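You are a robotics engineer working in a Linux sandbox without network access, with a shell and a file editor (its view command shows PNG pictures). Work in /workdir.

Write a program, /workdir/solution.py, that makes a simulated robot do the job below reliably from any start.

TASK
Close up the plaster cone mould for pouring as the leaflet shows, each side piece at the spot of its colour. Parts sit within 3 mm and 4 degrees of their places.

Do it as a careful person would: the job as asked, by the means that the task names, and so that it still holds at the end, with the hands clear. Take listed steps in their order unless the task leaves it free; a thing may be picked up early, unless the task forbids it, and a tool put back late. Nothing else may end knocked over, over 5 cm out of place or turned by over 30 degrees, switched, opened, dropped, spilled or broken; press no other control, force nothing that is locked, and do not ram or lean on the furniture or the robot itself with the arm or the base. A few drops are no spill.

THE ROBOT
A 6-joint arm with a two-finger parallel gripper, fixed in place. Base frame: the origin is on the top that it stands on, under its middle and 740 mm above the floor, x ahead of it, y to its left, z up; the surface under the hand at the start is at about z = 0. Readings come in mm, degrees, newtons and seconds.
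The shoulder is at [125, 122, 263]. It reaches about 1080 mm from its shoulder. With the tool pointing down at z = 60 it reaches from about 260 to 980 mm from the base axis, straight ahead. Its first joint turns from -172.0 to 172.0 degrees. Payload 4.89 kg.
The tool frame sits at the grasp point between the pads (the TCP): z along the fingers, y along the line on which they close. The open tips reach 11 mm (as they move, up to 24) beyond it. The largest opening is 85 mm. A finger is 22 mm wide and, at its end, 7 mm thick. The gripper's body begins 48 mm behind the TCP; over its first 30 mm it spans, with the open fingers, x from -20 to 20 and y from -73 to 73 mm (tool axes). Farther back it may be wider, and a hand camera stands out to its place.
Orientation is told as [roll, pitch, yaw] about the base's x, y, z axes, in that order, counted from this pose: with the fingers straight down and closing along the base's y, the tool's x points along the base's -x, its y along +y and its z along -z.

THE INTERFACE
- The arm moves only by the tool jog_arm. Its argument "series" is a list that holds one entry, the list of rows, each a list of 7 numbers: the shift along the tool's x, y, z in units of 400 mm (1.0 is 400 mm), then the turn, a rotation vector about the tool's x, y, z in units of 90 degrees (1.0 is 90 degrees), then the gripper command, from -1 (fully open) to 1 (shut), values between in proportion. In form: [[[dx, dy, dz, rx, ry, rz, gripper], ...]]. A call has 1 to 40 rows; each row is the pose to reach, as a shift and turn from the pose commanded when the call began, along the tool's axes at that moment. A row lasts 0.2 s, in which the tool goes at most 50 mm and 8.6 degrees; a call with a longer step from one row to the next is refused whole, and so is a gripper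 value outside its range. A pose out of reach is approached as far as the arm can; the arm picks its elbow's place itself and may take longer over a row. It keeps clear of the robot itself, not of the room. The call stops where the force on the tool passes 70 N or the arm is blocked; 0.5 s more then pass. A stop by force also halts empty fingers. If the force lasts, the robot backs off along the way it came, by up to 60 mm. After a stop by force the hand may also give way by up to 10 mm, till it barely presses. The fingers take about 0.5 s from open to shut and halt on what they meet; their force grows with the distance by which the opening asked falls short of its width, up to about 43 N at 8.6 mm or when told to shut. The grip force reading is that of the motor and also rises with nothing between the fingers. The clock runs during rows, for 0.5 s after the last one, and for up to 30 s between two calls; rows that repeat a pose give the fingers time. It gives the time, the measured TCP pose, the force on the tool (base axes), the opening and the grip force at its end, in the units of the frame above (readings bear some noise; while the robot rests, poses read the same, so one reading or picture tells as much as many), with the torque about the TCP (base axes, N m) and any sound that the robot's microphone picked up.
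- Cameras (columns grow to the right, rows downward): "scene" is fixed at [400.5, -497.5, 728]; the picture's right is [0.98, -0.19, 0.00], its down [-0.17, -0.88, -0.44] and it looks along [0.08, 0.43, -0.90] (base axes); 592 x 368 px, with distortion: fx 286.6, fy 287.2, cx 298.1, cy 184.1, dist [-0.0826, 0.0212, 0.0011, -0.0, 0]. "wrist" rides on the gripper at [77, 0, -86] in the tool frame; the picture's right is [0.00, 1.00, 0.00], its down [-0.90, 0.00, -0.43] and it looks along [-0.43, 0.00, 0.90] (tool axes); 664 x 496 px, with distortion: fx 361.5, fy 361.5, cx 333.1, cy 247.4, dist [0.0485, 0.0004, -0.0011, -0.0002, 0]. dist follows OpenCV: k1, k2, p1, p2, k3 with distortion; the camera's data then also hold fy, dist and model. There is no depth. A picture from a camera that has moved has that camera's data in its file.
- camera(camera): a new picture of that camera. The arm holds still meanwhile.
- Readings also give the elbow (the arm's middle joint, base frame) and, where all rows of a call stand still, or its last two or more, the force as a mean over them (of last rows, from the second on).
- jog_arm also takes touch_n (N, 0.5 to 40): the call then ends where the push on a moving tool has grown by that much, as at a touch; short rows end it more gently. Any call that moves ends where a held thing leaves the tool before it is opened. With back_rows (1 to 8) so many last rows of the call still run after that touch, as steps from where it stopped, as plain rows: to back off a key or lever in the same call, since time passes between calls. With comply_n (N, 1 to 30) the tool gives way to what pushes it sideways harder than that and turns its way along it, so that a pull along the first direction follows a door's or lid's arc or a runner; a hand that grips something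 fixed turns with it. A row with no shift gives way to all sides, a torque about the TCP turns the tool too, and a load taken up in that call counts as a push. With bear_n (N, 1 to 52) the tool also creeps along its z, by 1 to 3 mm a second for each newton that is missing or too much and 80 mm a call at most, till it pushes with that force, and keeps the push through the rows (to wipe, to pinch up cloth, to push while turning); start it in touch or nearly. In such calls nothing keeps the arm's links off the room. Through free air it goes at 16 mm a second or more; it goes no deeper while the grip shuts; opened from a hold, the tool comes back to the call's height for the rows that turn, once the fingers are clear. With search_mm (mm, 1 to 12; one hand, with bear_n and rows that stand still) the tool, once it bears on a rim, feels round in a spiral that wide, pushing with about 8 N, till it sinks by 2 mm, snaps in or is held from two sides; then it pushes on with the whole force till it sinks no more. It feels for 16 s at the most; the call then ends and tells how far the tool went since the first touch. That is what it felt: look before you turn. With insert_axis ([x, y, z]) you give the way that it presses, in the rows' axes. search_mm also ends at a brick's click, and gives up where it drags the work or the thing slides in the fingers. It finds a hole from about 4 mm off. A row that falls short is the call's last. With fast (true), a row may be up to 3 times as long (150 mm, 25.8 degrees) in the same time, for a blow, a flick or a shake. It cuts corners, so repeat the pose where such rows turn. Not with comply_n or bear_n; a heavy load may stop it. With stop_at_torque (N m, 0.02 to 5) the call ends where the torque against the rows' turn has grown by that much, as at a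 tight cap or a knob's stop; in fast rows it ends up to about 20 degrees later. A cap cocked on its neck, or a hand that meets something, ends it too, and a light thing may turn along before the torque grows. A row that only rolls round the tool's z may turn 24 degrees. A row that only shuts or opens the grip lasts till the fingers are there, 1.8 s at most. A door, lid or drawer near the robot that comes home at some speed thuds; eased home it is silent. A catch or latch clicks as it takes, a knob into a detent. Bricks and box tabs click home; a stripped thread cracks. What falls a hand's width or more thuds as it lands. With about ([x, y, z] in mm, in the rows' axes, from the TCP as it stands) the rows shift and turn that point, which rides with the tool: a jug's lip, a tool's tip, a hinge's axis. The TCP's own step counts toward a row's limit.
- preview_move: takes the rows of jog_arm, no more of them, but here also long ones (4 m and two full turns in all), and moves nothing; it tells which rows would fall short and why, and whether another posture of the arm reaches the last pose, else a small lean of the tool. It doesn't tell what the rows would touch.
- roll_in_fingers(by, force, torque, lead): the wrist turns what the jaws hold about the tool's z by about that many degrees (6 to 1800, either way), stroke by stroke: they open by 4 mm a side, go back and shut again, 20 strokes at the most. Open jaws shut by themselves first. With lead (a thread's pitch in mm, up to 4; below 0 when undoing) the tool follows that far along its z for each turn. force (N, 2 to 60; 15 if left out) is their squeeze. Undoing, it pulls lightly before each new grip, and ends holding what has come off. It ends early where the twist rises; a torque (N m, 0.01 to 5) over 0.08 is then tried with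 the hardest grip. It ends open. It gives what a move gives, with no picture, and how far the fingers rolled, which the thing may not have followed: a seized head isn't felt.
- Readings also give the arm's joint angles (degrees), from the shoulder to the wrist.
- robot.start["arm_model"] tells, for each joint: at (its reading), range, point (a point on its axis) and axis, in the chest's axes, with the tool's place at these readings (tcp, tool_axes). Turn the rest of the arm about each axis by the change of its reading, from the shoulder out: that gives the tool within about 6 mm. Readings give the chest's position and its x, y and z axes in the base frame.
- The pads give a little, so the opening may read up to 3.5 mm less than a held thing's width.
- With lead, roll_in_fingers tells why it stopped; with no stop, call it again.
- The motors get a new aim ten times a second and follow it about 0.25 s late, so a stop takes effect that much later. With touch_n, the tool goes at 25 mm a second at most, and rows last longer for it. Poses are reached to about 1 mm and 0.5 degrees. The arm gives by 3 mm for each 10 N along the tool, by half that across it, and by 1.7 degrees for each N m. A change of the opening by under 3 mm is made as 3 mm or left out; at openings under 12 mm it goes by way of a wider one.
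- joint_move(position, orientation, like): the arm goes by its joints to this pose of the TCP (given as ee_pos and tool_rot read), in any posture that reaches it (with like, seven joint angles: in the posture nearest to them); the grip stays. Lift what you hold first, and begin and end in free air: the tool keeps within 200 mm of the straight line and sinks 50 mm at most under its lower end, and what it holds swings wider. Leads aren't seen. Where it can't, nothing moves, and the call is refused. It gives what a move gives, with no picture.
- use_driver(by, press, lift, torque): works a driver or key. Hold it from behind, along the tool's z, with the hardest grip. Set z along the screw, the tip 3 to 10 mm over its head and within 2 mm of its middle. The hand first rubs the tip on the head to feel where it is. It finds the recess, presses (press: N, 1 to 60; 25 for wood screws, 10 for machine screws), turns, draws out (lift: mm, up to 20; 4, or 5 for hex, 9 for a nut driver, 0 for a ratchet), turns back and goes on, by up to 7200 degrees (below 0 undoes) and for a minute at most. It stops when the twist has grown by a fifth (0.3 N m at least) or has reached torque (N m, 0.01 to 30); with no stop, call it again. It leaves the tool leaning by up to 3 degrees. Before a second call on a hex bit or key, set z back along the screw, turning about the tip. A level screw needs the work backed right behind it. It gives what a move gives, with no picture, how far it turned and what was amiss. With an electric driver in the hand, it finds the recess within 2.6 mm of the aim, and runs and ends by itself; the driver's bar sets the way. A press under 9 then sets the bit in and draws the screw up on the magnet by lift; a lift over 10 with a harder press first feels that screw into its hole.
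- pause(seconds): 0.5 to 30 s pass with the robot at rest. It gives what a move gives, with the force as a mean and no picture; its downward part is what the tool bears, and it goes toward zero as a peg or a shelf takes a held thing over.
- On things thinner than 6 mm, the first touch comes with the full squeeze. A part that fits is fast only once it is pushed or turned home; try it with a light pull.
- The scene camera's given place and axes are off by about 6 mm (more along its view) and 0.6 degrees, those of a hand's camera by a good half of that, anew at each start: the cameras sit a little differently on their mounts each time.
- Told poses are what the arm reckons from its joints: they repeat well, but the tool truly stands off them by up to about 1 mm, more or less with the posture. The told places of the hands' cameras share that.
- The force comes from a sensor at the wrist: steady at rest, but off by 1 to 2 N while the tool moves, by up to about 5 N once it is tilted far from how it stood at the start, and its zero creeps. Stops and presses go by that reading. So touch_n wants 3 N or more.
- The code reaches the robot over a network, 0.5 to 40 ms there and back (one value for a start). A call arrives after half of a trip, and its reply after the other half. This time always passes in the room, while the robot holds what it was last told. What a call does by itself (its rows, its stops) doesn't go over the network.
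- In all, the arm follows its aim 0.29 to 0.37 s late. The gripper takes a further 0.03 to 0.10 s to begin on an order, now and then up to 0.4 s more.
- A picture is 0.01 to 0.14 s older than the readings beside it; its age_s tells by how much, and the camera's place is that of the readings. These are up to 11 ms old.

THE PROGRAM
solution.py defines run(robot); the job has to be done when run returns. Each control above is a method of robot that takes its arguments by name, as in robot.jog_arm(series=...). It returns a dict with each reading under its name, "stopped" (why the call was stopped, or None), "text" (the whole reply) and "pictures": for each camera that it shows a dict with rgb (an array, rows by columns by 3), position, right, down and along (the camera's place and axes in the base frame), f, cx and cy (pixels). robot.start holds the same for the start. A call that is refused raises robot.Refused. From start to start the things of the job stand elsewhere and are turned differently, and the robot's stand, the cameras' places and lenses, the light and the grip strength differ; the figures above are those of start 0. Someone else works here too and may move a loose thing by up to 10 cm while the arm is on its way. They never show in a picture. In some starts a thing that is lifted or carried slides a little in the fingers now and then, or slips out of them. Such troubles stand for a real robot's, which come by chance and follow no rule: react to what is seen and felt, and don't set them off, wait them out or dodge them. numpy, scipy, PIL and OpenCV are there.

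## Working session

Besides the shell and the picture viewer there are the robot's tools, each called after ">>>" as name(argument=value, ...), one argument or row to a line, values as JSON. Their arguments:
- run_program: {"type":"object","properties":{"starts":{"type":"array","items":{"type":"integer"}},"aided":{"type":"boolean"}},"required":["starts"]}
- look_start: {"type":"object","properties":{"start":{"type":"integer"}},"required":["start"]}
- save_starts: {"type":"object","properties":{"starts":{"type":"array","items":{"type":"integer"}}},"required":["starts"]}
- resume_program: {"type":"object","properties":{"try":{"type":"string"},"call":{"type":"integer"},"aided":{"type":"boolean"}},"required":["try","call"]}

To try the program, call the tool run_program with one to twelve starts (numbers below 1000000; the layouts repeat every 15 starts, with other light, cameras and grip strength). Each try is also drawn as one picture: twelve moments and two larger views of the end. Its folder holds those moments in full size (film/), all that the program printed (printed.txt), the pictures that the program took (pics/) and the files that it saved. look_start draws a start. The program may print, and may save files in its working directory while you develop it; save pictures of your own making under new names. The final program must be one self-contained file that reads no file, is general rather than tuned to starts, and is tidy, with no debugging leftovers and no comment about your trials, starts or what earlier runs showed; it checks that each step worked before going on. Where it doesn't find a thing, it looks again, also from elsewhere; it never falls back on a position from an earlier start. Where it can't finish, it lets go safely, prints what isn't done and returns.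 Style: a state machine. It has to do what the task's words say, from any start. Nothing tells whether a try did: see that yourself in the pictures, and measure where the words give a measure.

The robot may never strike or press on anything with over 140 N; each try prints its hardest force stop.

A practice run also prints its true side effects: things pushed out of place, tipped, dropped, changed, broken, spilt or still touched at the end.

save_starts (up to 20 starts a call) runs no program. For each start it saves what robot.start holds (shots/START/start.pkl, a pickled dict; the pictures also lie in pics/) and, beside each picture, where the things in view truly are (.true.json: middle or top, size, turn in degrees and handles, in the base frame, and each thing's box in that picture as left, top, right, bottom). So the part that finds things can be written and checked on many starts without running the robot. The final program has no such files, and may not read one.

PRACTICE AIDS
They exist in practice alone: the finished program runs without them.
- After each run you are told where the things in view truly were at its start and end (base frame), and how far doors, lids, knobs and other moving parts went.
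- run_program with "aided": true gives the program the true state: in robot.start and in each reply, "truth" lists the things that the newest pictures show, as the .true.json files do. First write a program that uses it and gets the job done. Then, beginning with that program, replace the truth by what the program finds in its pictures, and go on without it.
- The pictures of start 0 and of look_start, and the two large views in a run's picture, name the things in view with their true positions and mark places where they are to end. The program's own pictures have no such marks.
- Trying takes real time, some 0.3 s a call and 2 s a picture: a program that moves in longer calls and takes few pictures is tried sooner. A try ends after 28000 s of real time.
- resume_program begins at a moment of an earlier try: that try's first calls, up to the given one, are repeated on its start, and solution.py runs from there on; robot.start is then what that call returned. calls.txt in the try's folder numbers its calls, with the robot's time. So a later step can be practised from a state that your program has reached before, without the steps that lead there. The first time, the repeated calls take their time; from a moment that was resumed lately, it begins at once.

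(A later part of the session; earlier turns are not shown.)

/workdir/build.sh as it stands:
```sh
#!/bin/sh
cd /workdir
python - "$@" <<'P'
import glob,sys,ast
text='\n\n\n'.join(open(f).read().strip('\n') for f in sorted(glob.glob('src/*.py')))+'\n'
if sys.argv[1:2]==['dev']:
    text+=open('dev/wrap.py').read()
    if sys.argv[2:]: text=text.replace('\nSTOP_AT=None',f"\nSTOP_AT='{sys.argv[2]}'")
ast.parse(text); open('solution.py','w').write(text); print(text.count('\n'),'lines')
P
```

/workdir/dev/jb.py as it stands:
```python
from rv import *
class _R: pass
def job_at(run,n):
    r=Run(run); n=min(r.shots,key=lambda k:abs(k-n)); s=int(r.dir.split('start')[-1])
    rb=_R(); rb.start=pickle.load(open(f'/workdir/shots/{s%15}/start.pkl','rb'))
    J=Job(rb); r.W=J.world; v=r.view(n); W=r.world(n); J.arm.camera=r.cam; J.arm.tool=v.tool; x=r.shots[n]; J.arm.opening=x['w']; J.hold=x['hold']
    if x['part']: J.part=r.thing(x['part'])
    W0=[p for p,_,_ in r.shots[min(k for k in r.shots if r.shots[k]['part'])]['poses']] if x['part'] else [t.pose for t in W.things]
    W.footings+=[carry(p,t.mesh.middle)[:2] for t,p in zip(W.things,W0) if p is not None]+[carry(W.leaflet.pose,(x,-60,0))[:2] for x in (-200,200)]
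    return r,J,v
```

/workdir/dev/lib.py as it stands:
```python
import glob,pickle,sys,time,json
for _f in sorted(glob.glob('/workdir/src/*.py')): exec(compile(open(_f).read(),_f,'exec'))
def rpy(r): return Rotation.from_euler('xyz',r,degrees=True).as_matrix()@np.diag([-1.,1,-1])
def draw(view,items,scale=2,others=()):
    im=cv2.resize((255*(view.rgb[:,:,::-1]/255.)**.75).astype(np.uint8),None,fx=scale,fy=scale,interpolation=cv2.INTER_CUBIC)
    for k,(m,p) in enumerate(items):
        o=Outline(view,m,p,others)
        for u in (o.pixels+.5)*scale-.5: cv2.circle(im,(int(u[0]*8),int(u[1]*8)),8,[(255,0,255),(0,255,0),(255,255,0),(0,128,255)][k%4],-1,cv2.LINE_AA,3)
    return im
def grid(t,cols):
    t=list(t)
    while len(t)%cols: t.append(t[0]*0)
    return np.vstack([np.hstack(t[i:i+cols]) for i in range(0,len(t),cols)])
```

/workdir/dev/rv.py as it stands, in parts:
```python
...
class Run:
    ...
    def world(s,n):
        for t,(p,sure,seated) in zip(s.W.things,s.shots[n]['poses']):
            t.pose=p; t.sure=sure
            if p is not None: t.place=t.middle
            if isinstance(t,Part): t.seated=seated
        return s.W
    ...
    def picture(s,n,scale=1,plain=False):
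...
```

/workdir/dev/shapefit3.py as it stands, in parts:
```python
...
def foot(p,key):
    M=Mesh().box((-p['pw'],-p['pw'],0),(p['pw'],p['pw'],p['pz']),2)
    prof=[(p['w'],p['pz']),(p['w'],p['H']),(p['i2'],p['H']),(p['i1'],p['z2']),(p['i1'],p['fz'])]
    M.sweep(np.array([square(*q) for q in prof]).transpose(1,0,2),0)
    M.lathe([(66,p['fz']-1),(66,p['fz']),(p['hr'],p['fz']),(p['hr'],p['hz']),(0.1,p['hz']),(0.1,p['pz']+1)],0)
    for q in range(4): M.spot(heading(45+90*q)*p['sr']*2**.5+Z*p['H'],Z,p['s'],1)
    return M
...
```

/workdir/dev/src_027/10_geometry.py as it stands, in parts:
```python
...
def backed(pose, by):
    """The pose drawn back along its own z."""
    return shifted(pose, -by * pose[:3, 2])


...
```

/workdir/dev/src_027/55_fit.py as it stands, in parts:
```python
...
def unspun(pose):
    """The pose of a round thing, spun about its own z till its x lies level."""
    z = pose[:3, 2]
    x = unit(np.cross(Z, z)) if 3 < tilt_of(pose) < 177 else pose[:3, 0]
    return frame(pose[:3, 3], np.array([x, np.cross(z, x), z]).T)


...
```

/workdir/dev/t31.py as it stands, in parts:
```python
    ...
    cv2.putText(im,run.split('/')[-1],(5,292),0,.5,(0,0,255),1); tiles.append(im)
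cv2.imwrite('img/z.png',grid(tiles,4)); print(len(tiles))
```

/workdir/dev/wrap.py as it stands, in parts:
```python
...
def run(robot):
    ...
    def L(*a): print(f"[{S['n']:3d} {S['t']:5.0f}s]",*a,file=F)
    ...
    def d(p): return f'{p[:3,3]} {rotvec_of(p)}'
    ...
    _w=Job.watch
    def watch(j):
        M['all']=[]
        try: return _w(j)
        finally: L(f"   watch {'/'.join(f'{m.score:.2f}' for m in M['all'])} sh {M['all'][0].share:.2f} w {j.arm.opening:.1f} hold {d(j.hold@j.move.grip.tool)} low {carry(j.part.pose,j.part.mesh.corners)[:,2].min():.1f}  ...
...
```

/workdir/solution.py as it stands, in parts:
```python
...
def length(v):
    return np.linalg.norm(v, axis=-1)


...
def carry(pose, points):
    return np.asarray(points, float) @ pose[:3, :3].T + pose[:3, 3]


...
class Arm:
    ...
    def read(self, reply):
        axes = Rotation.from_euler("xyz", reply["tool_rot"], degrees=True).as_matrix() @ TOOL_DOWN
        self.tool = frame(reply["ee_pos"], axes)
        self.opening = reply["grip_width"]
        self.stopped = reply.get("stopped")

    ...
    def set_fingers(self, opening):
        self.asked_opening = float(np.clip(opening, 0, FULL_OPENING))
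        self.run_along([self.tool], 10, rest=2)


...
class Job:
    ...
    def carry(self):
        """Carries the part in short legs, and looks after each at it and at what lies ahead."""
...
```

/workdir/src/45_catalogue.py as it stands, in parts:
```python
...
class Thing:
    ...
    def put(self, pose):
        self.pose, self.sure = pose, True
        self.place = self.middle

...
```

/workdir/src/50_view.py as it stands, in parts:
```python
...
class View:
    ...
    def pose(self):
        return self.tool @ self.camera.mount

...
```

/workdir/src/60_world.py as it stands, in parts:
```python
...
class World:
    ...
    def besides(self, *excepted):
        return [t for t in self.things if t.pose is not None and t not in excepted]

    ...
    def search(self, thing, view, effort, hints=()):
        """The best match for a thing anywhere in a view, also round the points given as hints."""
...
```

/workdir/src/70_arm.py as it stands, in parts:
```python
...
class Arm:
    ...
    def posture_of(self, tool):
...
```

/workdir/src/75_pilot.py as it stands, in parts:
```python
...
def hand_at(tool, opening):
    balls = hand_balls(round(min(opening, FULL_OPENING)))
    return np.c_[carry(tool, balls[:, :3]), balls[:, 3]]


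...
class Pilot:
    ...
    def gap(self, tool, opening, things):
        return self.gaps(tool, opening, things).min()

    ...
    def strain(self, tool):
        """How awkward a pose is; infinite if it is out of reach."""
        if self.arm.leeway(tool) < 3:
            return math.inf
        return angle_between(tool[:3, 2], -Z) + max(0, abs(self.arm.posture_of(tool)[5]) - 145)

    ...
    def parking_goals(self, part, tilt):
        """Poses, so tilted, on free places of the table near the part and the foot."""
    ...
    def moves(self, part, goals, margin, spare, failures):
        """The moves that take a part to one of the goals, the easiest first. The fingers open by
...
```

```bash
cd /workdir; python - <<'E'
p='dev/wrap.py'; s=open(p).read()
s=s.replace("STOP_AT=None\n","STOP_AT=None\nPROBE=0\n")
s=s.replace("""    def watch(j):
        M['all']=[]
""","""    dice=np.random.default_rng(int(robot.start['pictures']['wrist']['rgb'].sum()))
    drops={W.parts[k].name:dice.uniform(25,130) for k in (dice.integers(0,5),dice.integers(5,8))[:PROBE]}
    def watch(j):
        M['all']=[]
        p=j.arm.tool@j.hold
        if j.part.name in drops and carry(p,j.part.mesh.corners)[:,2].min()>25 and length((carry(p,j.part.mesh.middle)-W.foot.middle)[:2])<drops[j.part.name]+30*(j.part.period>0):
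            L('   PROBE drop',j.part.name,carry(p,j.part.mesh.middle),'foot',W.foot.middle); print('probe:',j.part.name); del drops[j.part.name]
            j.arm.set_fingers(j.move.grip.width+25); j.arm.set_fingers(j.move.grip.squeeze)
""")
open(p,'w').write(s)
E
./build.sh dev; sed -i 's/^PROBE=0/PROBE=2/' solution.py; grep -n "^PROBE" solution.py
```

```text
1991 lines
1915:PROBE=2
```

>>> run_program(
  starts=[213,214,215,216,217,218,219,220],
  aided=true,
)

```text
start 213: the program ran to its end; ended at 391 s after 223 calls; force stops 0; side effects: none; picture: runs/029_start213/film.png
truly, at the start (base frame, mm): mould foot middle [284.0, 296.0, 18.0], turned -84.0 degrees; mould tip insert middle [416.0, 544.0, 12.0], turned 46.0 degrees; red spotted mould piece middle [319.0, 124.0, 48.0], turned -137.0 degrees; blue spotted mould piece middle [310.0, 505.0, 48.0], turned -27.0 degrees; yellow spotted mould piece middle [194.0, 570.0, 48.0], turned -92.0 degrees; green spotted mould piece middle [450.0, 242.0, 48.0], turned 16.0 degrees; mould hoop middle [256.0, -19.0, 9.0], turned 155.0 degrees; mould cover middle [255.0, 760.0, 18.0], turned -51.0 degrees; pouring funnel middle [440.0, 462.0, 31.0], turned -173.0 degrees; leaflet middle [-20.0, 434.0, 133.0], turned 96.0 degrees
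truly, at the end (base frame, mm): mould foot middle [284.0, 296.0, 18.0], turned -84.0 degrees; mould tip insert middle [284.0, 295.0, 32.0], turned 37.0 degrees; red spotted mould piece middle [306.0, 275.0, 76.0], turned -84.0 degrees; blue spotted mould piece middle [302.0, 324.0, 76.0], turned -84.0 degrees; yellow spotted mould piece middle [194.0, 463.0, 24.0], turned -176.0 degrees; green spotted mould piece middle [450.0, 242.0, 48.0], turned 16.0 degrees; mould hoop middle [256.0, -19.0, 9.0], turned 155.0 degrees; mould cover middle [255.0, 760.0, 18.0], turned -51.0 degrees; pouring funnel middle [440.0, 462.0, 31.0], turned -173.0 degrees; leaflet middle [-20.0, 434.0, 133.0], turned 96.0 degrees; drilled block middle [385.0, 670.0, 16.0], turned 90.0 degrees
probe: yellow piece
carry: the yellow piece has left the hand
plan: no way is found to take the yellow piece
plan: no way is found to take the yellow piece
plan: no way is found to take the yellow piece
Giving up: the yellow piece does not get into its place.
Not done: yellow piece, green piece, hoop, cover, funnel not in place.

start 214: the program ran to its end; ended at 724 s after 536 calls; force stops 0; side effects: none; picture: runs/029_start214/film.png
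truly, at the start (base frame, mm): mould foot middle [455.0, -359.0, 18.0], turned 4.0 degrees; mould tip insert middle [366.0, -508.0, 12.0], turned 97.0 degrees; red spotted mould piece middle [238.0, -258.0, 48.0], turned 56.0 degrees; blue spotted mould piece middle [658.0, -312.0, 48.0], turned -86.0 degrees; yellow spotted mould piece middle [570.0, -203.0, 48.0], turned -91.0 degrees; green spotted mould piece middle [290.0, -424.0, 48.0], turned -149.0 degrees; mould hoop middle [74.0, -414.0, 9.0], turned 68.0 degrees; mould cover middle [826.0, -319.0, 18.0], turned 139.0 degrees; pouring funnel middle [732.0, -136.0, 31.0], turned 9.0 degrees; leaflet middle [438.0, -44.0, 133.0], turned 6.0 degrees; plaster cone cast middle [870.0, -10.0, 49.0], turned 0.0 degrees; drilled block middle [770.0, -435.0, 16.0], turned 0.0 degrees
truly, at the end (base frame, mm): mould foot middle [455.0, -359.0, 18.0], turned 4.0 degrees; red spotted mould piece middle [477.0, -338.0, 76.0], turned 4.0 degrees; blue spotted mould piece middle [428.0, -340.0, 76.0], turned 4.0 degrees; yellow spotted mould piece middle [432.0, -386.0, 76.0], turned 4.0 degrees; green spotted mould piece middle [480.0, -383.0, 76.0], turned 4.0 degrees; mould hoop middle [455.0, -359.0, 87.0], turned -176.0 degrees; mould cover middle [455.0, -359.0, 135.0], turned 85.0 degrees; pouring funnel middle [456.0, -359.0, 158.0], turned -32.0 degrees; leaflet middle [437.0, -41.0, 133.0], turned 5.0 degrees
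probe: yellow piece
carry: the yellow piece has left the hand
probe: cover
carry: the cover has left the hand
The mould is closed.

start 215: the program ran to its end; ended at 322 s after 146 calls; force stops 0; side effects: none; picture: runs/029_start215/film.png
truly, at the start (base frame, mm): mould foot middle [454.0, -380.0, 18.0], turned -64.0 degrees; mould tip insert middle [482.0, -204.0, 12.0], turned -106.0 degrees; red spotted mould piece middle [256.0, -241.0, 48.0], turned -60.0 degrees; blue spotted mould piece middle [620.0, -340.0, 48.0], turned 157.0 degrees; yellow spotted mould piece middle [653.0, -248.0, 48.0], turned -129.0 degrees; green spotted mould piece middle [259.0, -448.0, 48.0], turned 166.0 degrees; mould hoop middle [115.0, -341.0, 9.0], turned -67.0 degrees; mould cover middle [661.0, -455.0, 18.0], turned -16.0 degrees; pouring funnel middle [901.0, -343.0, 31.0], turned 22.0 degrees
truly, at the end (base frame, mm): mould foot middle [454.0, -380.0, 18.0], turned -63.0 degrees; mould tip insert middle [454.0, -381.0, 32.0], turned -118.0 degrees; red spotted mould piece middle [608.0, -274.0, 31.0], turned -59.0 degrees; blue spotted mould piece middle [620.0, -340.0, 48.0], turned 157.0 degrees; yellow spotted mould piece middle [668.0, -225.0, 48.0], turned -156.0 degrees; green spotted mould piece middle [259.0, -448.0, 48.0], turned 166.0 degrees; mould hoop middle [115.0, -341.0, 9.0], turned -67.0 degrees; mould cover middle [661.0, -455.0, 18.0], turned -16.0 degrees; pouring funnel middle [901.0, -343.0, 31.0], turned 22.0 degrees; leaflet middle [528.0, -41.0, 133.0], turned 1.0 degrees; drilled block middle [770.0, -385.0, 16.0], turned 0.0 degrees
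probe: red piece
carry: the red piece has left the hand
plan: no way is found to take the red piece
plan: no way is found to take the red piece
plan: no way is found to take the red piece
Giving up: the red piece does not get into its place.
Not done: red piece, blue piece, yellow piece, green piece, hoop, cover, funnel not in place.

start 216: the program ran to its end; ended at 660 s after 394 calls; force stops 0; side effects: none; picture: runs/029_start216/film.png
truly, at the start (base frame, mm): mould foot middle [555.0, -29.0, 18.0], turned 57.0 degrees; mould tip insert middle [641.0, 171.0, 12.0], turned -93.0 degrees; red spotted mould piece middle [343.0, -91.0, 48.0], turned 130.0 degrees; blue spotted mould piece middle [734.0, 96.0, 48.0], turned 2.0 degrees; yellow spotted mould piece middle [616.0, 247.0, 48.0], turned 77.0 degrees; green spotted mould piece middle [465.0, -192.0, 48.0], turned 22.0 degrees; mould hoop middle [297.0, -267.0, 9.0], turned 29.0 degrees; mould cover middle [803.0, 412.0, 18.0], turned 97.0 degrees; pouring funnel middle [906.0, 196.0, 31.0], turned 19.0 degrees; leaflet middle [412.0, 328.0, 133.0], turned 46.0 degrees
truly, at the end (base frame, mm): mould foot middle [555.0, -29.0, 18.0], turned 57.0 degrees; red spotted mould piece middle [551.0, 0.0, 76.0], turned 57.0 degrees; blue spotted mould piece middle [525.0, -39.0, 76.0], turned 57.0 degrees; yellow spotted mould piece middle [562.0, -65.0, 76.0], turned 57.0 degrees; green spotted mould piece middle [588.0, -25.0, 76.0], turned 57.0 degrees; mould hoop middle [520.0, -6.0, 90.0], turned 58.0 degrees; mould cover middle [803.0, 412.0, 18.0], turned 97.0 degrees; pouring funnel middle [906.0, 196.0, 31.0], turned 19.0 degrees
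probe: tip insert
carry: the tip insert is not gripped well
carry: the green piece has left the hand
probe: hoop
carry: the hoop has left the hand
Giving up: the tip insert is not to be seen.
Not done: tip insert, red piece, blue piece, hoop, cover, funnel not in place.

start 217: the program ran to its end; ended at 650 s after 456 calls; force stops 0; side effects: none; picture: runs/029_start217/film.png
truly, at the start (base frame, mm): mould foot middle [486.0, -350.0, 18.0], turned -84.0 degrees; mould tip insert middle [436.0, -213.0, 12.0], turned -155.0 degrees; red spotted mould piece middle [337.0, -186.0, 48.0], turned 118.0 degrees; blue spotted mould piece middle [690.0, -232.0, 48.0], turned -136.0 degrees; yellow spotted mould piece middle [549.0, -179.0, 48.0], turned 29.0 degrees; green spotted mould piece middle [314.0, -443.0, 48.0], turned 59.0 degrees; mould hoop middle [185.0, -270.0, 9.0], turned 70.0 degrees; mould cover middle [802.0, -273.0, 18.0], turned -112.0 degrees; pouring funnel middle [665.0, -368.0, 31.0], turned 64.0 degrees
truly, at the end (base frame, mm): mould foot middle [486.0, -350.0, 18.0], turned -84.0 degrees; red spotted mould piece middle [507.0, -370.0, 76.0], turned -84.0 degrees; blue spotted mould piece middle [503.0, -322.0, 76.0], turned -84.0 degrees; yellow spotted mould piece middle [457.0, -327.0, 76.0], turned -84.0 degrees; green spotted mould piece middle [462.0, -376.0, 76.0], turned -84.0 degrees; mould hoop middle [486.0, -350.0, 87.0], turned 96.0 degrees; mould cover middle [486.0, -350.0, 135.0], turned -132.0 degrees; pouring funnel middle [846.0, -309.0, 17.0], turned 141.0 degrees; drilled block middle [770.0, -385.0, 16.0], turned 0.0 degrees
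pick: the tip insert is not where it was
probe: red piece
carry: the red piece is not gripped well
probe: funnel
carry: the funnel has left the hand
plan: no way is found to take the funnel
plan: no way is found to take the funnel
plan: no way is found to take the funnel
Giving up: the funnel does not get into its place.
Not done: funnel not in place.

start 218: the program ran to its end; ended at 724 s after 518 calls; force stops 0; side effects: none; picture: runs/029_start218/film.png
truly, at the start (base frame, mm): mould foot middle [428.0, -369.0, 18.0], turned -4.0 degrees; mould tip insert middle [282.0, -430.0, 12.0], turned 127.0 degrees; red spotted mould piece middle [202.0, -233.0, 48.0], turned -156.0 degrees; blue spotted mould piece middle [591.0, -384.0, 48.0], turned -70.0 degrees; yellow spotted mould piece middle [536.0, -200.0, 48.0], turned 36.0 degrees; green spotted mould piece middle [207.0, -471.0, 48.0], turned 58.0 degrees; mould hoop middle [67.0, -419.0, 9.0], turned 93.0 degrees; mould cover middle [743.0, -301.0, 18.0], turned 66.0 degrees; pouring funnel middle [752.0, -512.0, 31.0], turned 58.0 degrees; leaflet middle [467.0, -34.0, 133.0], turned -6.0 degrees; plaster cone cast middle [820.0, -10.0, 49.0], turned 0.0 degrees; drilled block middle [720.0, -435.0, 16.0], turned 0.0 degrees
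truly, at the end (base frame, mm): mould foot middle [428.0, -369.0, 18.0], turned -4.0 degrees; red spotted mould piece middle [452.0, -352.0, 76.0], turned -5.0 degrees; blue spotted mould piece middle [405.0, -348.0, 76.0], turned -5.0 degrees; yellow spotted mould piece middle [401.0, -393.0, 76.0], turned -4.0 degrees; green spotted mould piece middle [449.0, -397.0, 76.0], turned -5.0 degrees; mould hoop middle [428.0, -369.0, 87.0], turned 176.0 degrees; mould cover middle [428.0, -370.0, 135.0], turned 43.0 degrees; pouring funnel middle [428.0, -370.0, 158.0], turned 32.0 degrees; leaflet middle [469.0, -32.0, 133.0], turned -6.0 degrees
carry: the red piece has left the hand
carry: the yellow piece is not gripped well
probe: green piece
carry: the green piece is not gripped well
probe: hoop
carry: the hoop has left the hand
The mould is closed.

start 219: the program ran to its end; ended at 491 s after 292 calls; force stops 0; side effects: none; picture: runs/029_start219/film.png
truly, at the start (base frame, mm): mould foot middle [524.0, -239.0, 18.0], turned -100.0 degrees; mould tip insert middle [461.0, -456.0, 12.0], turned -119.0 degrees; red spotted mould piece middle [307.0, -326.0, 48.0], turned -108.0 degrees; blue spotted mould piece middle [573.0, -389.0, 48.0], turned -77.0 degrees; yellow spotted mould piece middle [676.0, -322.0, 48.0], turned 160.0 degrees; green spotted mould piece middle [386.0, -436.0, 48.0], turned 160.0 degrees; mould hoop middle [141.0, -330.0, 9.0], turned 64.0 degrees; mould cover middle [900.0, -158.0, 18.0], turned -83.0 degrees; pouring funnel middle [606.0, -483.0, 31.0], turned 124.0 degrees; leaflet middle [450.0, 4.0, 133.0], turned 0.0 degrees; plaster cone cast middle [870.0, 40.0, 49.0], turned 0.0 degrees
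truly, at the end (base frame, mm): mould foot middle [524.0, -239.0, 18.0], turned -100.0 degrees; mould tip insert middle [524.0, -240.0, 32.0], turned -96.0 degrees; red spotted mould piece middle [539.0, -264.0, 76.0], turned -100.0 degrees; blue spotted mould piece middle [549.0, -217.0, 76.0], turned -100.0 degrees; yellow spotted mould piece middle [355.0, -147.0, 24.0], turned -110.0 degrees; green spotted mould piece middle [386.0, -436.0, 48.0], turned 160.0 degrees; mould hoop middle [141.0, -330.0, 9.0], turned 64.0 degrees; mould cover middle [900.0, -158.0, 18.0], turned -83.0 degrees; pouring funnel middle [606.0, -483.0, 31.0], turned 124.0 degrees; leaflet middle [451.0, 7.0, 133.0], turned 0.0 degrees
pick: the blue piece is not where it was
carry: the yellow piece is not gripped well
probe: yellow piece
carry: the yellow piece has left the hand
plan: no way is found to take the yellow piece
plan: no way is found to take the yellow piece
plan: no way is found to take the yellow piece
Giving up: the yellow piece does not get into its place.
Not done: yellow piece, green piece, hoop, cover, funnel not in place.

start 220: the program ran to its end; ended at 437 s after 261 calls; force stops 0; side effects: none; picture: runs/029_start220/film.png
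truly, at the start (base frame, mm): mould foot middle [510.0, -300.0, 18.0], turned 74.0 degrees; mould tip insert middle [551.0, -492.0, 12.0], turned -29.0 degrees; red spotted mould piece middle [343.0, -276.0, 48.0], turned 37.0 degrees; blue spotted mould piece middle [659.0, -460.0, 48.0], turned -124.0 degrees; yellow spotted mould piece middle [669.0, -221.0, 48.0], turned -121.0 degrees; green spotted mould piece middle [465.0, -451.0, 48.0], turned -11.0 degrees; mould hoop middle [101.0, -331.0, 9.0], turned -62.0 degrees; mould cover middle [889.0, -231.0, 18.0], turned 66.0 degrees; pouring funnel middle [856.0, -406.0, 31.0], turned 82.0 degrees; leaflet middle [463.0, -54.0, 133.0], turned 5.0 degrees
truly, at the end (base frame, mm): mould foot middle [510.0, -300.0, 18.0], turned 74.0 degrees; red spotted mould piece middle [499.0, -273.0, 76.0], turned 74.0 degrees; blue spotted mould piece middle [483.0, -319.0, 76.0], turned 74.0 degrees; yellow spotted mould piece middle [644.0, -386.0, 24.0], turned 65.0 degrees; green spotted mould piece middle [465.0, -451.0, 48.0], turned -11.0 degrees; mould hoop middle [101.0, -331.0, 9.0], turned -62.0 degrees; mould cover middle [889.0, -231.0, 18.0], turned 66.0 degrees; pouring funnel middle [856.0, -406.0, 31.0], turned 82.0 degrees; leaflet middle [465.0, -52.0, 133.0], turned 5.0 degrees
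probe: yellow piece
carry: the yellow piece has left the hand
plan: no way is found to take the yellow piece
plan: no way is found to take the yellow piece
plan: no way is found to take the yellow piece
Giving up: the yellow piece does not get into its place.
Not done: yellow piece, green piece, hoop, cover, funnel not in place.
```

```bash
cd /workdir; for s in 213 215 217 219 220; do echo == $s; n=$(grep -n "PROBE" runs/029_start$s/log.txt | tail -1 | cut -d: -f1); sed -n "$n,\$p" runs/029_start$s/log.txt | grep "PROBE\|PLAN\|search\|measure \(red\|yellow\|funnel\).* n3" | head -7 | cut -c1-200; done; cat dev/t19.py | head -50
```

```text
== 213
[172   258s]    PROBE drop yellow piece [218.7 392.5  95.8] foot [284.  296.6  17.6]
[183   276s]    search yellow piece e1 0.73 [193.2 463.   23.6] tilt 90  true [194.0, 463.0, 24.0] -176.0 90
[189   317s]    measure yellow piece n3 0.71 sh 1.00 moved [ 0.3 -0.1 -0.3]  true [194.0, 463.0, 24.0] -176.0 90
[189   317s] PLAN yellow piece cpu 98
[200   341s]    measure yellow piece n3 0.71 sh 1.00 moved [ 0.1 -0.1  0. ]  true [194.0, 463.0, 24.0] -176.0 90
[200   341s] PLAN yellow piece cpu 100
[211   366s]    measure yellow piece n3 0.71 sh 1.00 moved [-0.  -0.4  0.1]  true [194.0, 463.0, 24.0] -176.0 90
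== 215
[ 94   188s]    PROBE drop red piece [ 537.7 -313.8   98.2] foot [ 453.8 -380.9   19.6]
[106   211s]    search yellow piece e0 0.80 [ 669.2 -225.2   47.6] tilt 0  true [668.0, -225.0, 48.0] -156.0 0
[106   211s]    search red piece e1 0.74 [ 607.7 -274.3   33.3] tilt 90  true [608.0, -274.0, 31.0] -59.0 90
[112   246s]    measure red piece n3 0.76 sh 1.00 moved [ 0.2 -0.2 -0.5]  true [608.0, -274.0, 31.0] -59.0 90
[112   246s] PLAN red piece cpu 95
[123   270s]    measure red piece n3 0.76 sh 1.00 moved [ 1.3 -0.  -0.1]  true [608.0, -274.0, 31.0] -59.0 90
[123   270s] PLAN red piece cpu 96
== 217
[395   511s]    PROBE drop funnel [ 504.1 -349.6  197.8] foot [ 485.  -349.    18.5]
[416   561s]    search funnel e0 0.49 [ 830.9 -315.6   31. ] tilt 0  true [846.0, -309.0, 17.0] 141.0 68
[416   561s]    search funnel e1 0.66 [ 846.  -311.1   16.4] tilt 66  true [846.0, -309.0, 17.0] 141.0 68
[422   574s]    measure funnel n3 0.82 sh 1.00 moved [-0.4  2.2  0.9]  true [846.0, -309.0, 17.0] 141.0 68
[422   574s] PLAN funnel cpu 101
[433   600s]    measure funnel n3 0.75 sh 1.00 moved [-0.7  1.   0.3]  true [846.0, -309.0, 17.0] 141.0 68
[433   600s] PLAN funnel cpu 104
== 219
[227   334s]    PROBE drop yellow piece [ 426.6 -196.3   97.4] foot [ 524.3 -239.2   17.8]
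[238   355s]    search yellow piece e1 0.67 [ 354.3 -146.7   25.4] tilt 90  true [355.0, -147.0, 24.0] -110.0 90
[244   394s]    measure yellow piece n3 0.66 sh 1.00 moved [ 0.2  0.  -1.6]  true [355.0, -147.0, 24.0] -110.0 90
[244   394s] PLAN yellow piece cpu 92
[256   419s]    measure yellow piece n3 0.66 sh 1.00 moved [-1.   0.1 -1.2]  true [355.0, -147.0, 24.0] -110.0 90
[256   419s] PLAN yellow piece cpu 93
[268   445s]    measure yellow piece n3 0.65 sh 1.00 moved [-0.7  0.1 -1.6]  true [355.0, -147.0, 24.0] -110.0 90
== 220
[196   278s]    PROBE drop yellow piece [ 583.1 -355.4   96.9] foot [ 509.8 -299.    18.3]
[207   297s]    search yellow piece e1 0.63 [ 642.  -385.9   25.9] tilt 90  true [644.0, -386.0, 24.0] 65.0 90
[213   338s]    measure yellow piece n3 0.67 sh 1.00 moved [ 1.7 -0.3 -1.2]  true [644.0, -386.0, 24.0] 65.0 90
[213   338s] PLAN yellow piece cpu 91
[225   364s]    measure yellow piece n3 0.67 sh 1.00 moved [ 1.9  0.7 -0.5]  true [644.0, -386.0, 24.0] 65.0 90
[225   364s] PLAN yellow piece cpu 93
[237   390s]    measure yellow piece n3 0.67 sh 1.00 moved [ 1.8  0.5 -0.1]  true [644.0, -386.0, 24.0] 65.0 90
from sv import *
np.set_printoptions(suppress=True,linewidth=200,precision=1)
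POSES=pickle.load(open('poses.pkl','rb'))
short={'foot':'foot','tip insert':'insert','red piece':'red','blue piece':'blue','yellow piece':'yellow','green piece':'green','hoop':'hoop','cover':'cover','funnel':'funnel','block':'block','leaflet':'leaflet'}
class R: pass
def setup(s):
    r=R(); r.start=pickle.load(open(f'/workdir/shots/{s%15}/start.pkl','rb'))
    J=Job(r); W=J.world; P=POSES[s][0]
    D,cam,V,truth=loadsv(s)
    for t in W.things:
        if short.get(t.name) in P: t.put(P[short[t.name]]); W.footings.append(t.middle[:2])
    tr=truth['leaflet']; R_=turn(Z*tr['yaw']); W.leaflet.put(frame(np.array(tr['centre'])*(1,1,0),R_))
    W.footings+=[carry(W.leaflet.pose,(x,-60,0))[:2] for x in (-200,200)]
    casts=[t for x in D['shots'] for t in x['truth'] if 'cast' in t['name']]
    if casts: W.clutter[1].put(frame(np.array(casts[0]['centre'])*(1,1,0)))
    return J
if __name__=='__main__':
  for s in [int(a) for a in sys.argv[1:]] or RUNS:
    J=setup(s); W=J.world; t0=time.time()
    g=(J.pilot.room_for_leaflet() or [W.leaflet.pose])[-1]; print('=====',s,s%15,'leaflet shift',(inverse(W.leaflet.pose)@g)[:2,3],f'{time.time()-t0:.1f}s',[t.name for t in W.things if t.pose is None]); W.leaflet.put(g)
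    for part in W.parts:
        if part.pose is None: continue
        J.part=part
        for k in range(3):
            t0=time.time()
            if J.plan() is not State.PICK: print(part.name,'FAIL',part.middle); break
            m=J.move; t1=time.time(); way=J.route(m,inverse(m.grip.tool)); t2=time.time()
            hs=[carry(p,part.mesh.corners)[:,2].min() for p in way]; L=sum(length((a-b)[:3,3]) for a,b in zip(way,way[1:]))
            goal=m.base.pose@m.target
            print(f'{part.name:13}',m.base.name[:5],part.middle[:2].round(),'open',round(m.opening-m.grip.width),'cost',m.grip.cost,'pick',J.arm.posture_of(part.pose@m.grip.tool).round(),'put',J.arm.posture_of(goal@m.grip.tool)[3:].round(),f'n {len(way)} L {L:.0f} h mean {np.mean(hs):.0f} max {max(hs):.0f}  {t1-t0:.1f}s {t2-t1:.1f}s')
            part.put(goal)
            if m.base is W.foot: part.seated=True; break
```

```bash
cd /workdir/dev; cat > t34.py <<'E'
from jb import *
CASES=(('029_start213',200),('029_start215',123),('029_start217',433),('029_start219',256),('029_start220',225))
if __name__=='__main__':
  ims=[]
  for run,n in CASES:
    r,J,v=job_at(run,n); part=J.part; W=J.world; P=J.pilot; ims.append(r.picture(n)); r.world(n)
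    if not part.period: part.put(unspun(part.pose))
    c=collections.Counter(); ok=[]
    for g in part.grips:
        tool=part.pose@g.tool
        if P.strain(tool)==math.inf: c['reach']+=1; continue
        shut=hand_at(tool,g.width)
        if (shut[:,2]-shut[:,3]).min()<2: c['table']+=1; continue
        poses=[backed(tool,b) for b in (0,10,22,40,70,100)]
        if not all(map(J.arm.reaches,poses)): c['reach back']+=1; continue
        if min(P.gap(p,g.width+10,[part]) for p in poses)<1: c['self']+=1; continue
        if min(P.gap(p,g.width+10,W.besides(part)) for p in poses)<1.5: c['others']+=1; continue
        ok.append(g)
    print(run,'down in part frame',-part.pose[2,:3].round(2),dict(c),'ok',len(ok))
    for g in ok[:12]: print('   ',g.tool[:3,3],g.tool[:3,2].round(2),round(g.width),J.arm.posture_of(part.pose@g.tool).round())
    for tilt in (0,70):
        print('  moves',tilt,len(list(itertools.islice(P.moves(part,P.parking_goals(part,tilt),1.5,10,J.grips_failed),5))))
  cv2.imwrite('img/z.png',grid(ims,3))
E
python t34.py
```

```text
029_start213 down in part frame [-0.7 -0.7 -0. ] {'reach': 270, 'table': 48} ok 0
  moves 0 0
  moves 70 0
029_start215 down in part frame [-0.  1. -0.] {'reach': 274, 'table': 4, 'self': 6, 'others': 34} ok 0
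  moves 0 0
  moves 70 0
029_start217 down in part frame [-0.  -0.9 -0.4] {'reach': 765, 'table': 69, 'reach back': 2} ok 4
    [ 0.  18.6 18. ] [ 0.  -1.  -0.3] 16 [-33. 784.   5.   7.   5. -34.]
    [ 0.  18.6 18. ] [ 0.  -1.  -0.3] 16 [-33. 784.   5.   7.   5. 146.]
    [ 0.  16.7 22.6] [ 0.  -0.9 -0.5] 16 [-30. 847.   6.  -6.  -3. -32.]
    [ 0.  16.7 22.6] [ 0.  -0.9 -0.5] 16 [-30. 847.   6.  -6.  -3. 148.]
  moves 0 1
  moves 70 5
029_start219 down in part frame [-0.7 -0.7  0. ] {'reach': 293, 'table': 25} ok 0
  moves 0 0
  moves 70 0
029_start220 down in part frame [-0.7 -0.7 -0. ] {'reach': 255, 'table': 63} ok 0
  moves 0 0
  moves 70 0
```

View /workdir/dev/img/z.png

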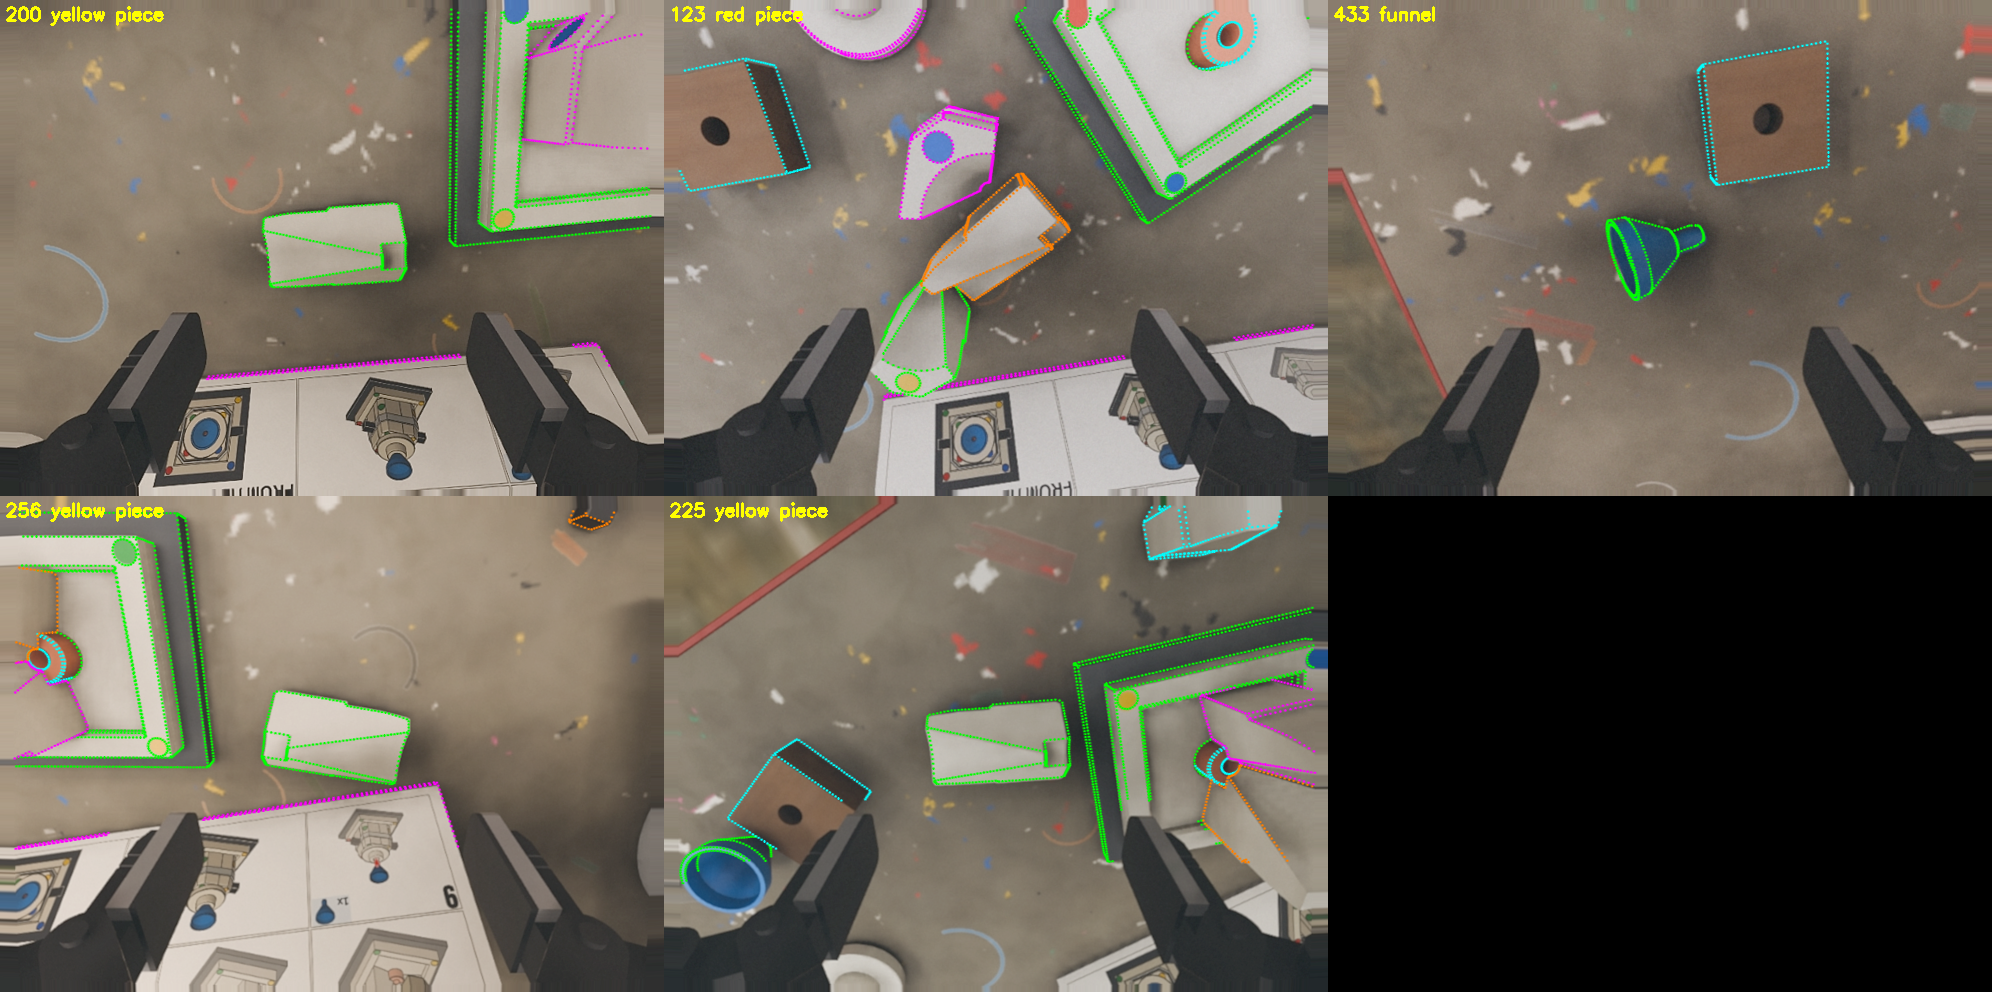

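```bash
cd /workdir; f=runs/029_start216/log.txt; n=$(grep -n "PROBE" $f | tail -1 | cut -d: -f1); sed -n "$n,\$p" $f | grep -v look_at | head -42 | cut -c1-200; cd dev; k=$(grep "PROBE" ../$f | tail -1 | cut -c2-4); python rv.py 029_start216 $((k+7)) $((k+9)) $((k+13)) $((k+15))
```

```text
[334   453s]    PROBE drop hoop [541.3 -20.7 146.1] foot [554.8 -29.6  18.3]
[337   456s]    watch 0.12/0.18/0.18/0.12/0.18/0.13/0.15/0.16 sh 0.56 w 0.0 hold [-0.1 -0.2  0.1] [-0.   0.1  0.2] low 136.8 at [541.  -20.4 145.9]  true [520.0, -6.0, 90.0] 58.0 69 Fz -0.9
[337   456s]   HALT in carry : the hoop has left the hand
[337   456s] RECOVER hoop cpu 83
[337   456s]    let go, off [ 0.2 16.6 58.6] [-0.1 -0.1 -0.2]
[339   459s] INSPECT hoop cpu 83
[343   468s]    measure foot n2 0.66 sh 1.00 moved [0.  0.3 0. ]  true [555.0, -29.0, 18.0] 57.0 0
[343   468s]    measure green piece n2 0.80 sh 0.65 moved [-0.2  0.2  0. ] off [-0.7  0.3 -0.1] [-0.1 -0.1  0. ]  true [588.0, -25.0, 76.0] 57.0 0
[343   468s]    measure yellow piece n2 0.73 sh 0.75 moved [-0.4  0.2  0. ] off [-0.2 -0.  -0.1] [-0.1  0.2 -0.1]  true [562.0, -65.0, 76.0] 57.0 0
[343   468s]    measure blue piece n2 0.37 sh 1.00 moved [0.5 0.8 0.1] off [ 0.5 -0.  -0. ] [0.1 0.1 0.2]  true [525.0, -39.0, 76.0] 57.0 0
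[343   468s]    measure red piece n2 0.31 sh 1.00 moved [-0.1 -0.6  0.1] off [-0.3 -0.3 -0. ] [-0.1  0.1 -0. ]  true [551.0, 0.0, 76.0] 57.0 0
[343   468s]    measure tip insert n2 0.12 sh 0.57 moved [ 0.7  0.  -0. ] off [ 0.5 -0.1 -0. ] [ -0.    0.  -57.3]  true [555.0, -29.0, 32.0] -115.0 0
[343   468s] CHOOSE hoop cpu 87
[343   468s] LOCATE tip insert cpu 87
[345   474s]    review: red piece [551.9  -0.2  74.4] yaw 57.3 tilt 0.3 true [551.0, 0.0, 76.0] 57.0 0 True
[345   474s]    review: blue piece [525.1 -40.   75.3] yaw 57.3 tilt 0.3 true [525.0, -39.0, 76.0] 57.0 0 True
[347   479s]    review: blue piece [525.1 -40.   75.3] yaw 57.3 tilt 0.3 true [525.0, -39.0, 76.0] 57.0 0 False
[350   488s]    review: blue piece [524.8 -39.9  75.8] yaw 57.0 tilt 0.1 true [525.0, -39.0, 76.0] 57.0 0 True
[350   488s]    search tip insert e2 0.41 [ 465.9 -174.8   19.3] tilt 124  true [555.0, -29.0, 32.0] -115.0 0
[352   494s]    review: red piece [551.9  -0.2  74.4] yaw 57.3 tilt 0.3 true [551.0, 0.0, 76.0] 57.0 0 False
[352   494s]    review: blue piece [524.8 -39.9  75.8] yaw 57.0 tilt 0.1 true [525.0, -39.0, 76.0] 57.0 0 False
[355   507s]    search red piece e0 0.44 [551.8  -0.5  75.9] tilt 1  true [551.0, 0.0, 76.0] 57.0 0
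[365   544s]    search tip insert e1 0.45 [720.6  90.   13.8] tilt 94  true [555.0, -29.0, 32.0] -115.0 0
[367   551s]    search tip insert e1 0.45 [856.9 389.6  14. ] tilt 89  true [555.0, -29.0, 32.0] -115.0 0
[371   566s]    search tip insert e1 0.48 [855.6 426.8  14.7] tilt 89  true [555.0, -29.0, 32.0] -115.0 0
[375   581s]    search tip insert e1 0.56 [ 883.8 -795.6   15.2] tilt 90  true [555.0, -29.0, 32.0] -115.0 0
[379   596s]    measure tip insert n0 0.00 sh 0.00 moved [0. 0. 0.]  true [555.0, -29.0, 32.0] -115.0 0
[381   608s]    search tip insert e1 0.41 [1052.5 -684.3   12.8] tilt 92  true [555.0, -29.0, 32.0] -115.0 0
[383   616s]    search tip insert e1 0.43 [ 988.1 -751.1   14.9] tilt 91  true [555.0, -29.0, 32.0] -115.0 0
[385   622s]    search tip insert e1 0.41 [ 239.7 -518.8   17.3] tilt 58  true [555.0, -29.0, 32.0] -115.0 0
[387   631s]    search tip insert e1 0.44 [1191.3 -456.3   15. ] tilt 91  true [555.0, -29.0, 32.0] -115.0 0
[389   638s]    search tip insert e1 0.42 [ 435.9 -364.2   14.5] tilt 91  true [555.0, -29.0, 32.0] -115.0 0
[391   646s]    search tip insert e1 0.47 [1080.7  293.1   15.1] tilt 89  true [555.0, -29.0, 32.0] -115.0 0
[393   658s] GIVE UP the tip insert is not to be seen
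[393   658s] TIDY tip insert cpu 167
[394   660s] END cpu 167
```

View /workdir/dev/img/z.png

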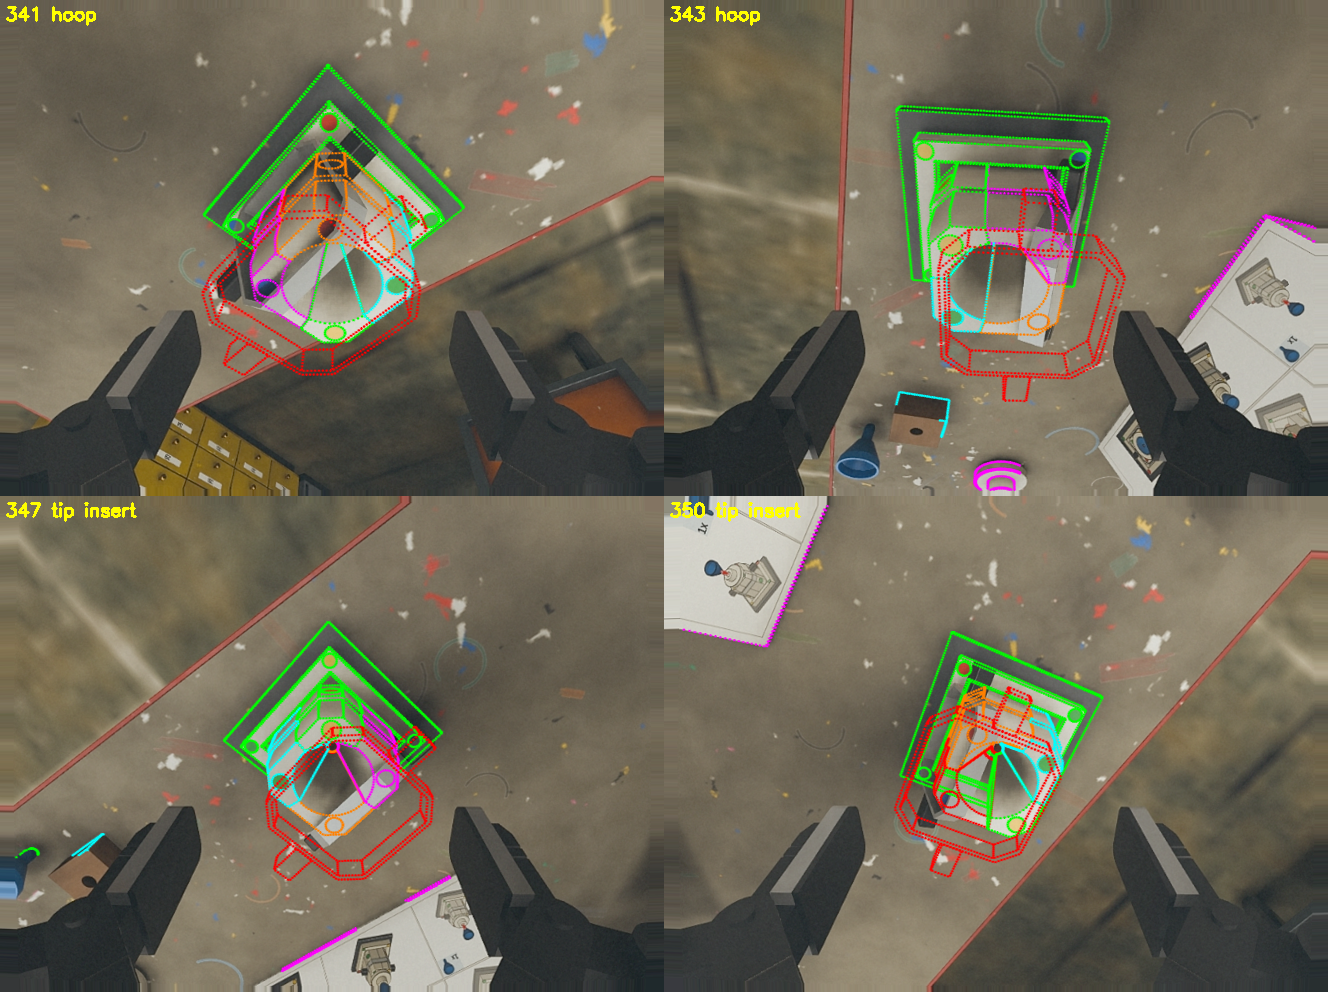

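```bash
cd /workdir; python - <<'E'
import glob,re,collections
ev=[];runs=0; high=collections.Counter(); 
for f in sorted(glob.glob('runs/0[12]*/log.txt')):
    L=open(f).read().split('\n'); 
    if not any('PLACE' in l for l in L): continue
    runs+=1; last=None; part=None; probe=0
    for l in L:
        m=re.search(r'\] (CARRY|PLACE|PICK) (.*) cpu',l)
        if m: part=m[2]
        if 'PROBE' in l: probe=1
        m=re.search(r'watch .* low (-?[\d.]+)',l)
        if m: prev,last=last,float(m[1]); high[last>20]+=1; waswatch=1
        if 'stop:' in l: waswatch=0
        if 'HALT' in l and re.search('left the (hand|tool)|slid|not gripped',l) and 'in pick' not in l:
            if not probe: ev.append((part,round(prev if waswatch else last),f.split('/')[1]))
            probe=0
print(runs,len(ev),high)
by=collections.defaultdict(list)
for p,h,r in ev: by[p].append(h)
for p in by: print(p,sorted(by[p]))
print([e for e in ev if e[1]>20])
E
```

```text
38 20 Counter({True: 2148, False: 1517})
funnel [13]
yellow piece [1, 12, 13, 13, 13, 14, 15]
blue piece [12, 35]
red piece [12, 13, 27]
green piece [0, 12, 13, 13, 13, 13]
cover [13]
[('red piece', 27, '028_start209'), ('blue piece', 35, '028_start210')]
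```

```bash
cd /workdir; python - <<'E'
import glob,re,collections,numpy as np
D=collections.defaultdict(list)
for f in sorted(glob.glob('runs/02[2378]*/log.txt')):
    st=None
    for l in open(f):
        m=re.search(r'\] ([A-Z_]+) (.*) cpu',l)
        if m: st=(m[1],m[2])
        m=re.search(r'measure (.*) n\d ([\d.]+) sh ([\d.]+)',l)
        if m and st and st[0]=='INSPECT': D[(st[1],m[1])].append((float(m[2]),float(m[3])))
for k,v in D.items():
    v=np.array(v); s=v[v[:,1]>0.3]
    print(k,len(v),len(s),np.sort(s[:,0])[:3] if len(s) else '', 'share',v[:,1].min(),v[:,1].max())
E
```

```text
('tip insert', 'foot') 28 28 [0.74 0.77 0.78] share 1.0 1.0
('tip insert', 'tip insert') 27 27 [0.83 0.87 0.87] share 0.87 0.89
('red piece', 'foot') 31 31 [0.71 0.71 0.77] share 1.0 1.0
('red piece', 'red piece') 27 27 [0.76 0.77 0.77] share 0.94 1.0
('red piece', 'tip insert') 31 31 [0.78 0.79 0.79] share 0.58 0.89
('blue piece', 'foot') 32 32 [0.71 0.71 0.72] share 1.0 1.0
('blue piece', 'blue piece') 27 27 [0.72 0.75 0.75] share 0.93 1.0
('blue piece', 'red piece') 32 32 [0.74 0.75 0.76] share 0.8 1.0
('blue piece', 'tip insert') 32 28 [0.68 0.68 0.71] share 0.0 0.75
('yellow piece', 'foot') 33 33 [0.68 0.69 0.69] share 1.0 1.0
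('yellow piece', 'yellow piece') 27 27 [0.64 0.75 0.76] share 0.69 1.0
('yellow piece', 'blue piece') 33 33 [0.7  0.76 0.76] share 0.68 1.0
('yellow piece', 'red piece') 33 33 [0.73 0.8  0.82] share 0.77 1.0
('yellow piece', 'tip insert') 33 15 [0.69 0.7  0.72] share 0.0 0.59
('green piece', 'foot') 33 33 [0.67 0.68 0.68] share 1.0 1.0
('green piece', 'green piece') 27 27 [0.73 0.76 0.78] share 0.71 1.0
('green piece', 'yellow piece') 33 33 [0.67 0.78 0.79] share 0.62 1.0
('green piece', 'blue piece') 33 33 [0.76 0.77 0.77] share 0.71 1.0
('green piece', 'red piece') 33 33 [0.72 0.8  0.82] share 0.73 0.99
('green piece', 'tip insert') 33 3 [0.72 0.78 0.81] share 0.0 0.39
('hoop', 'foot') 42 42 [0.7  0.71 0.72] share 1.0 1.0
('hoop', 'green piece') 16 16 [0.86 0.87 0.87] share 0.7 0.96
('hoop', 'yellow piece') 16 16 [0.84 0.87 0.89] share 0.96 1.0
('hoop', 'blue piece') 16 16 [0.82 0.87 0.87] share 0.77 0.97
('hoop', 'red piece') 16 16 [0.81 0.86 0.86] share 0.75 1.0
('hoop', 'tip insert') 16 0  share 0.0 0.0
('hoop', 'hoop') 26 26 [0.77 0.78 0.78] share 0.51 0.59
('cover', 'foot') 27 27 [0.66 0.68 0.68] share 1.0 1.0
('cover', 'cover') 26 26 [0.58 0.58 0.59] share 1.0 1.0
('cover', 'hoop') 27 27 [0.78 0.78 0.79] share 0.49 0.59
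('funnel', 'foot') 27 27 [0.7  0.71 0.72] share 1.0 1.0
('funnel', 'funnel') 26 26 [0.89 0.93 0.95] share 0.87 1.0
('funnel', 'cover') 27 27 [0.56 0.56 0.56] share 0.62 1.0
('funnel', 'hoop') 27 27 [0.79 0.8  0.8 ] share 0.49 0.59
```

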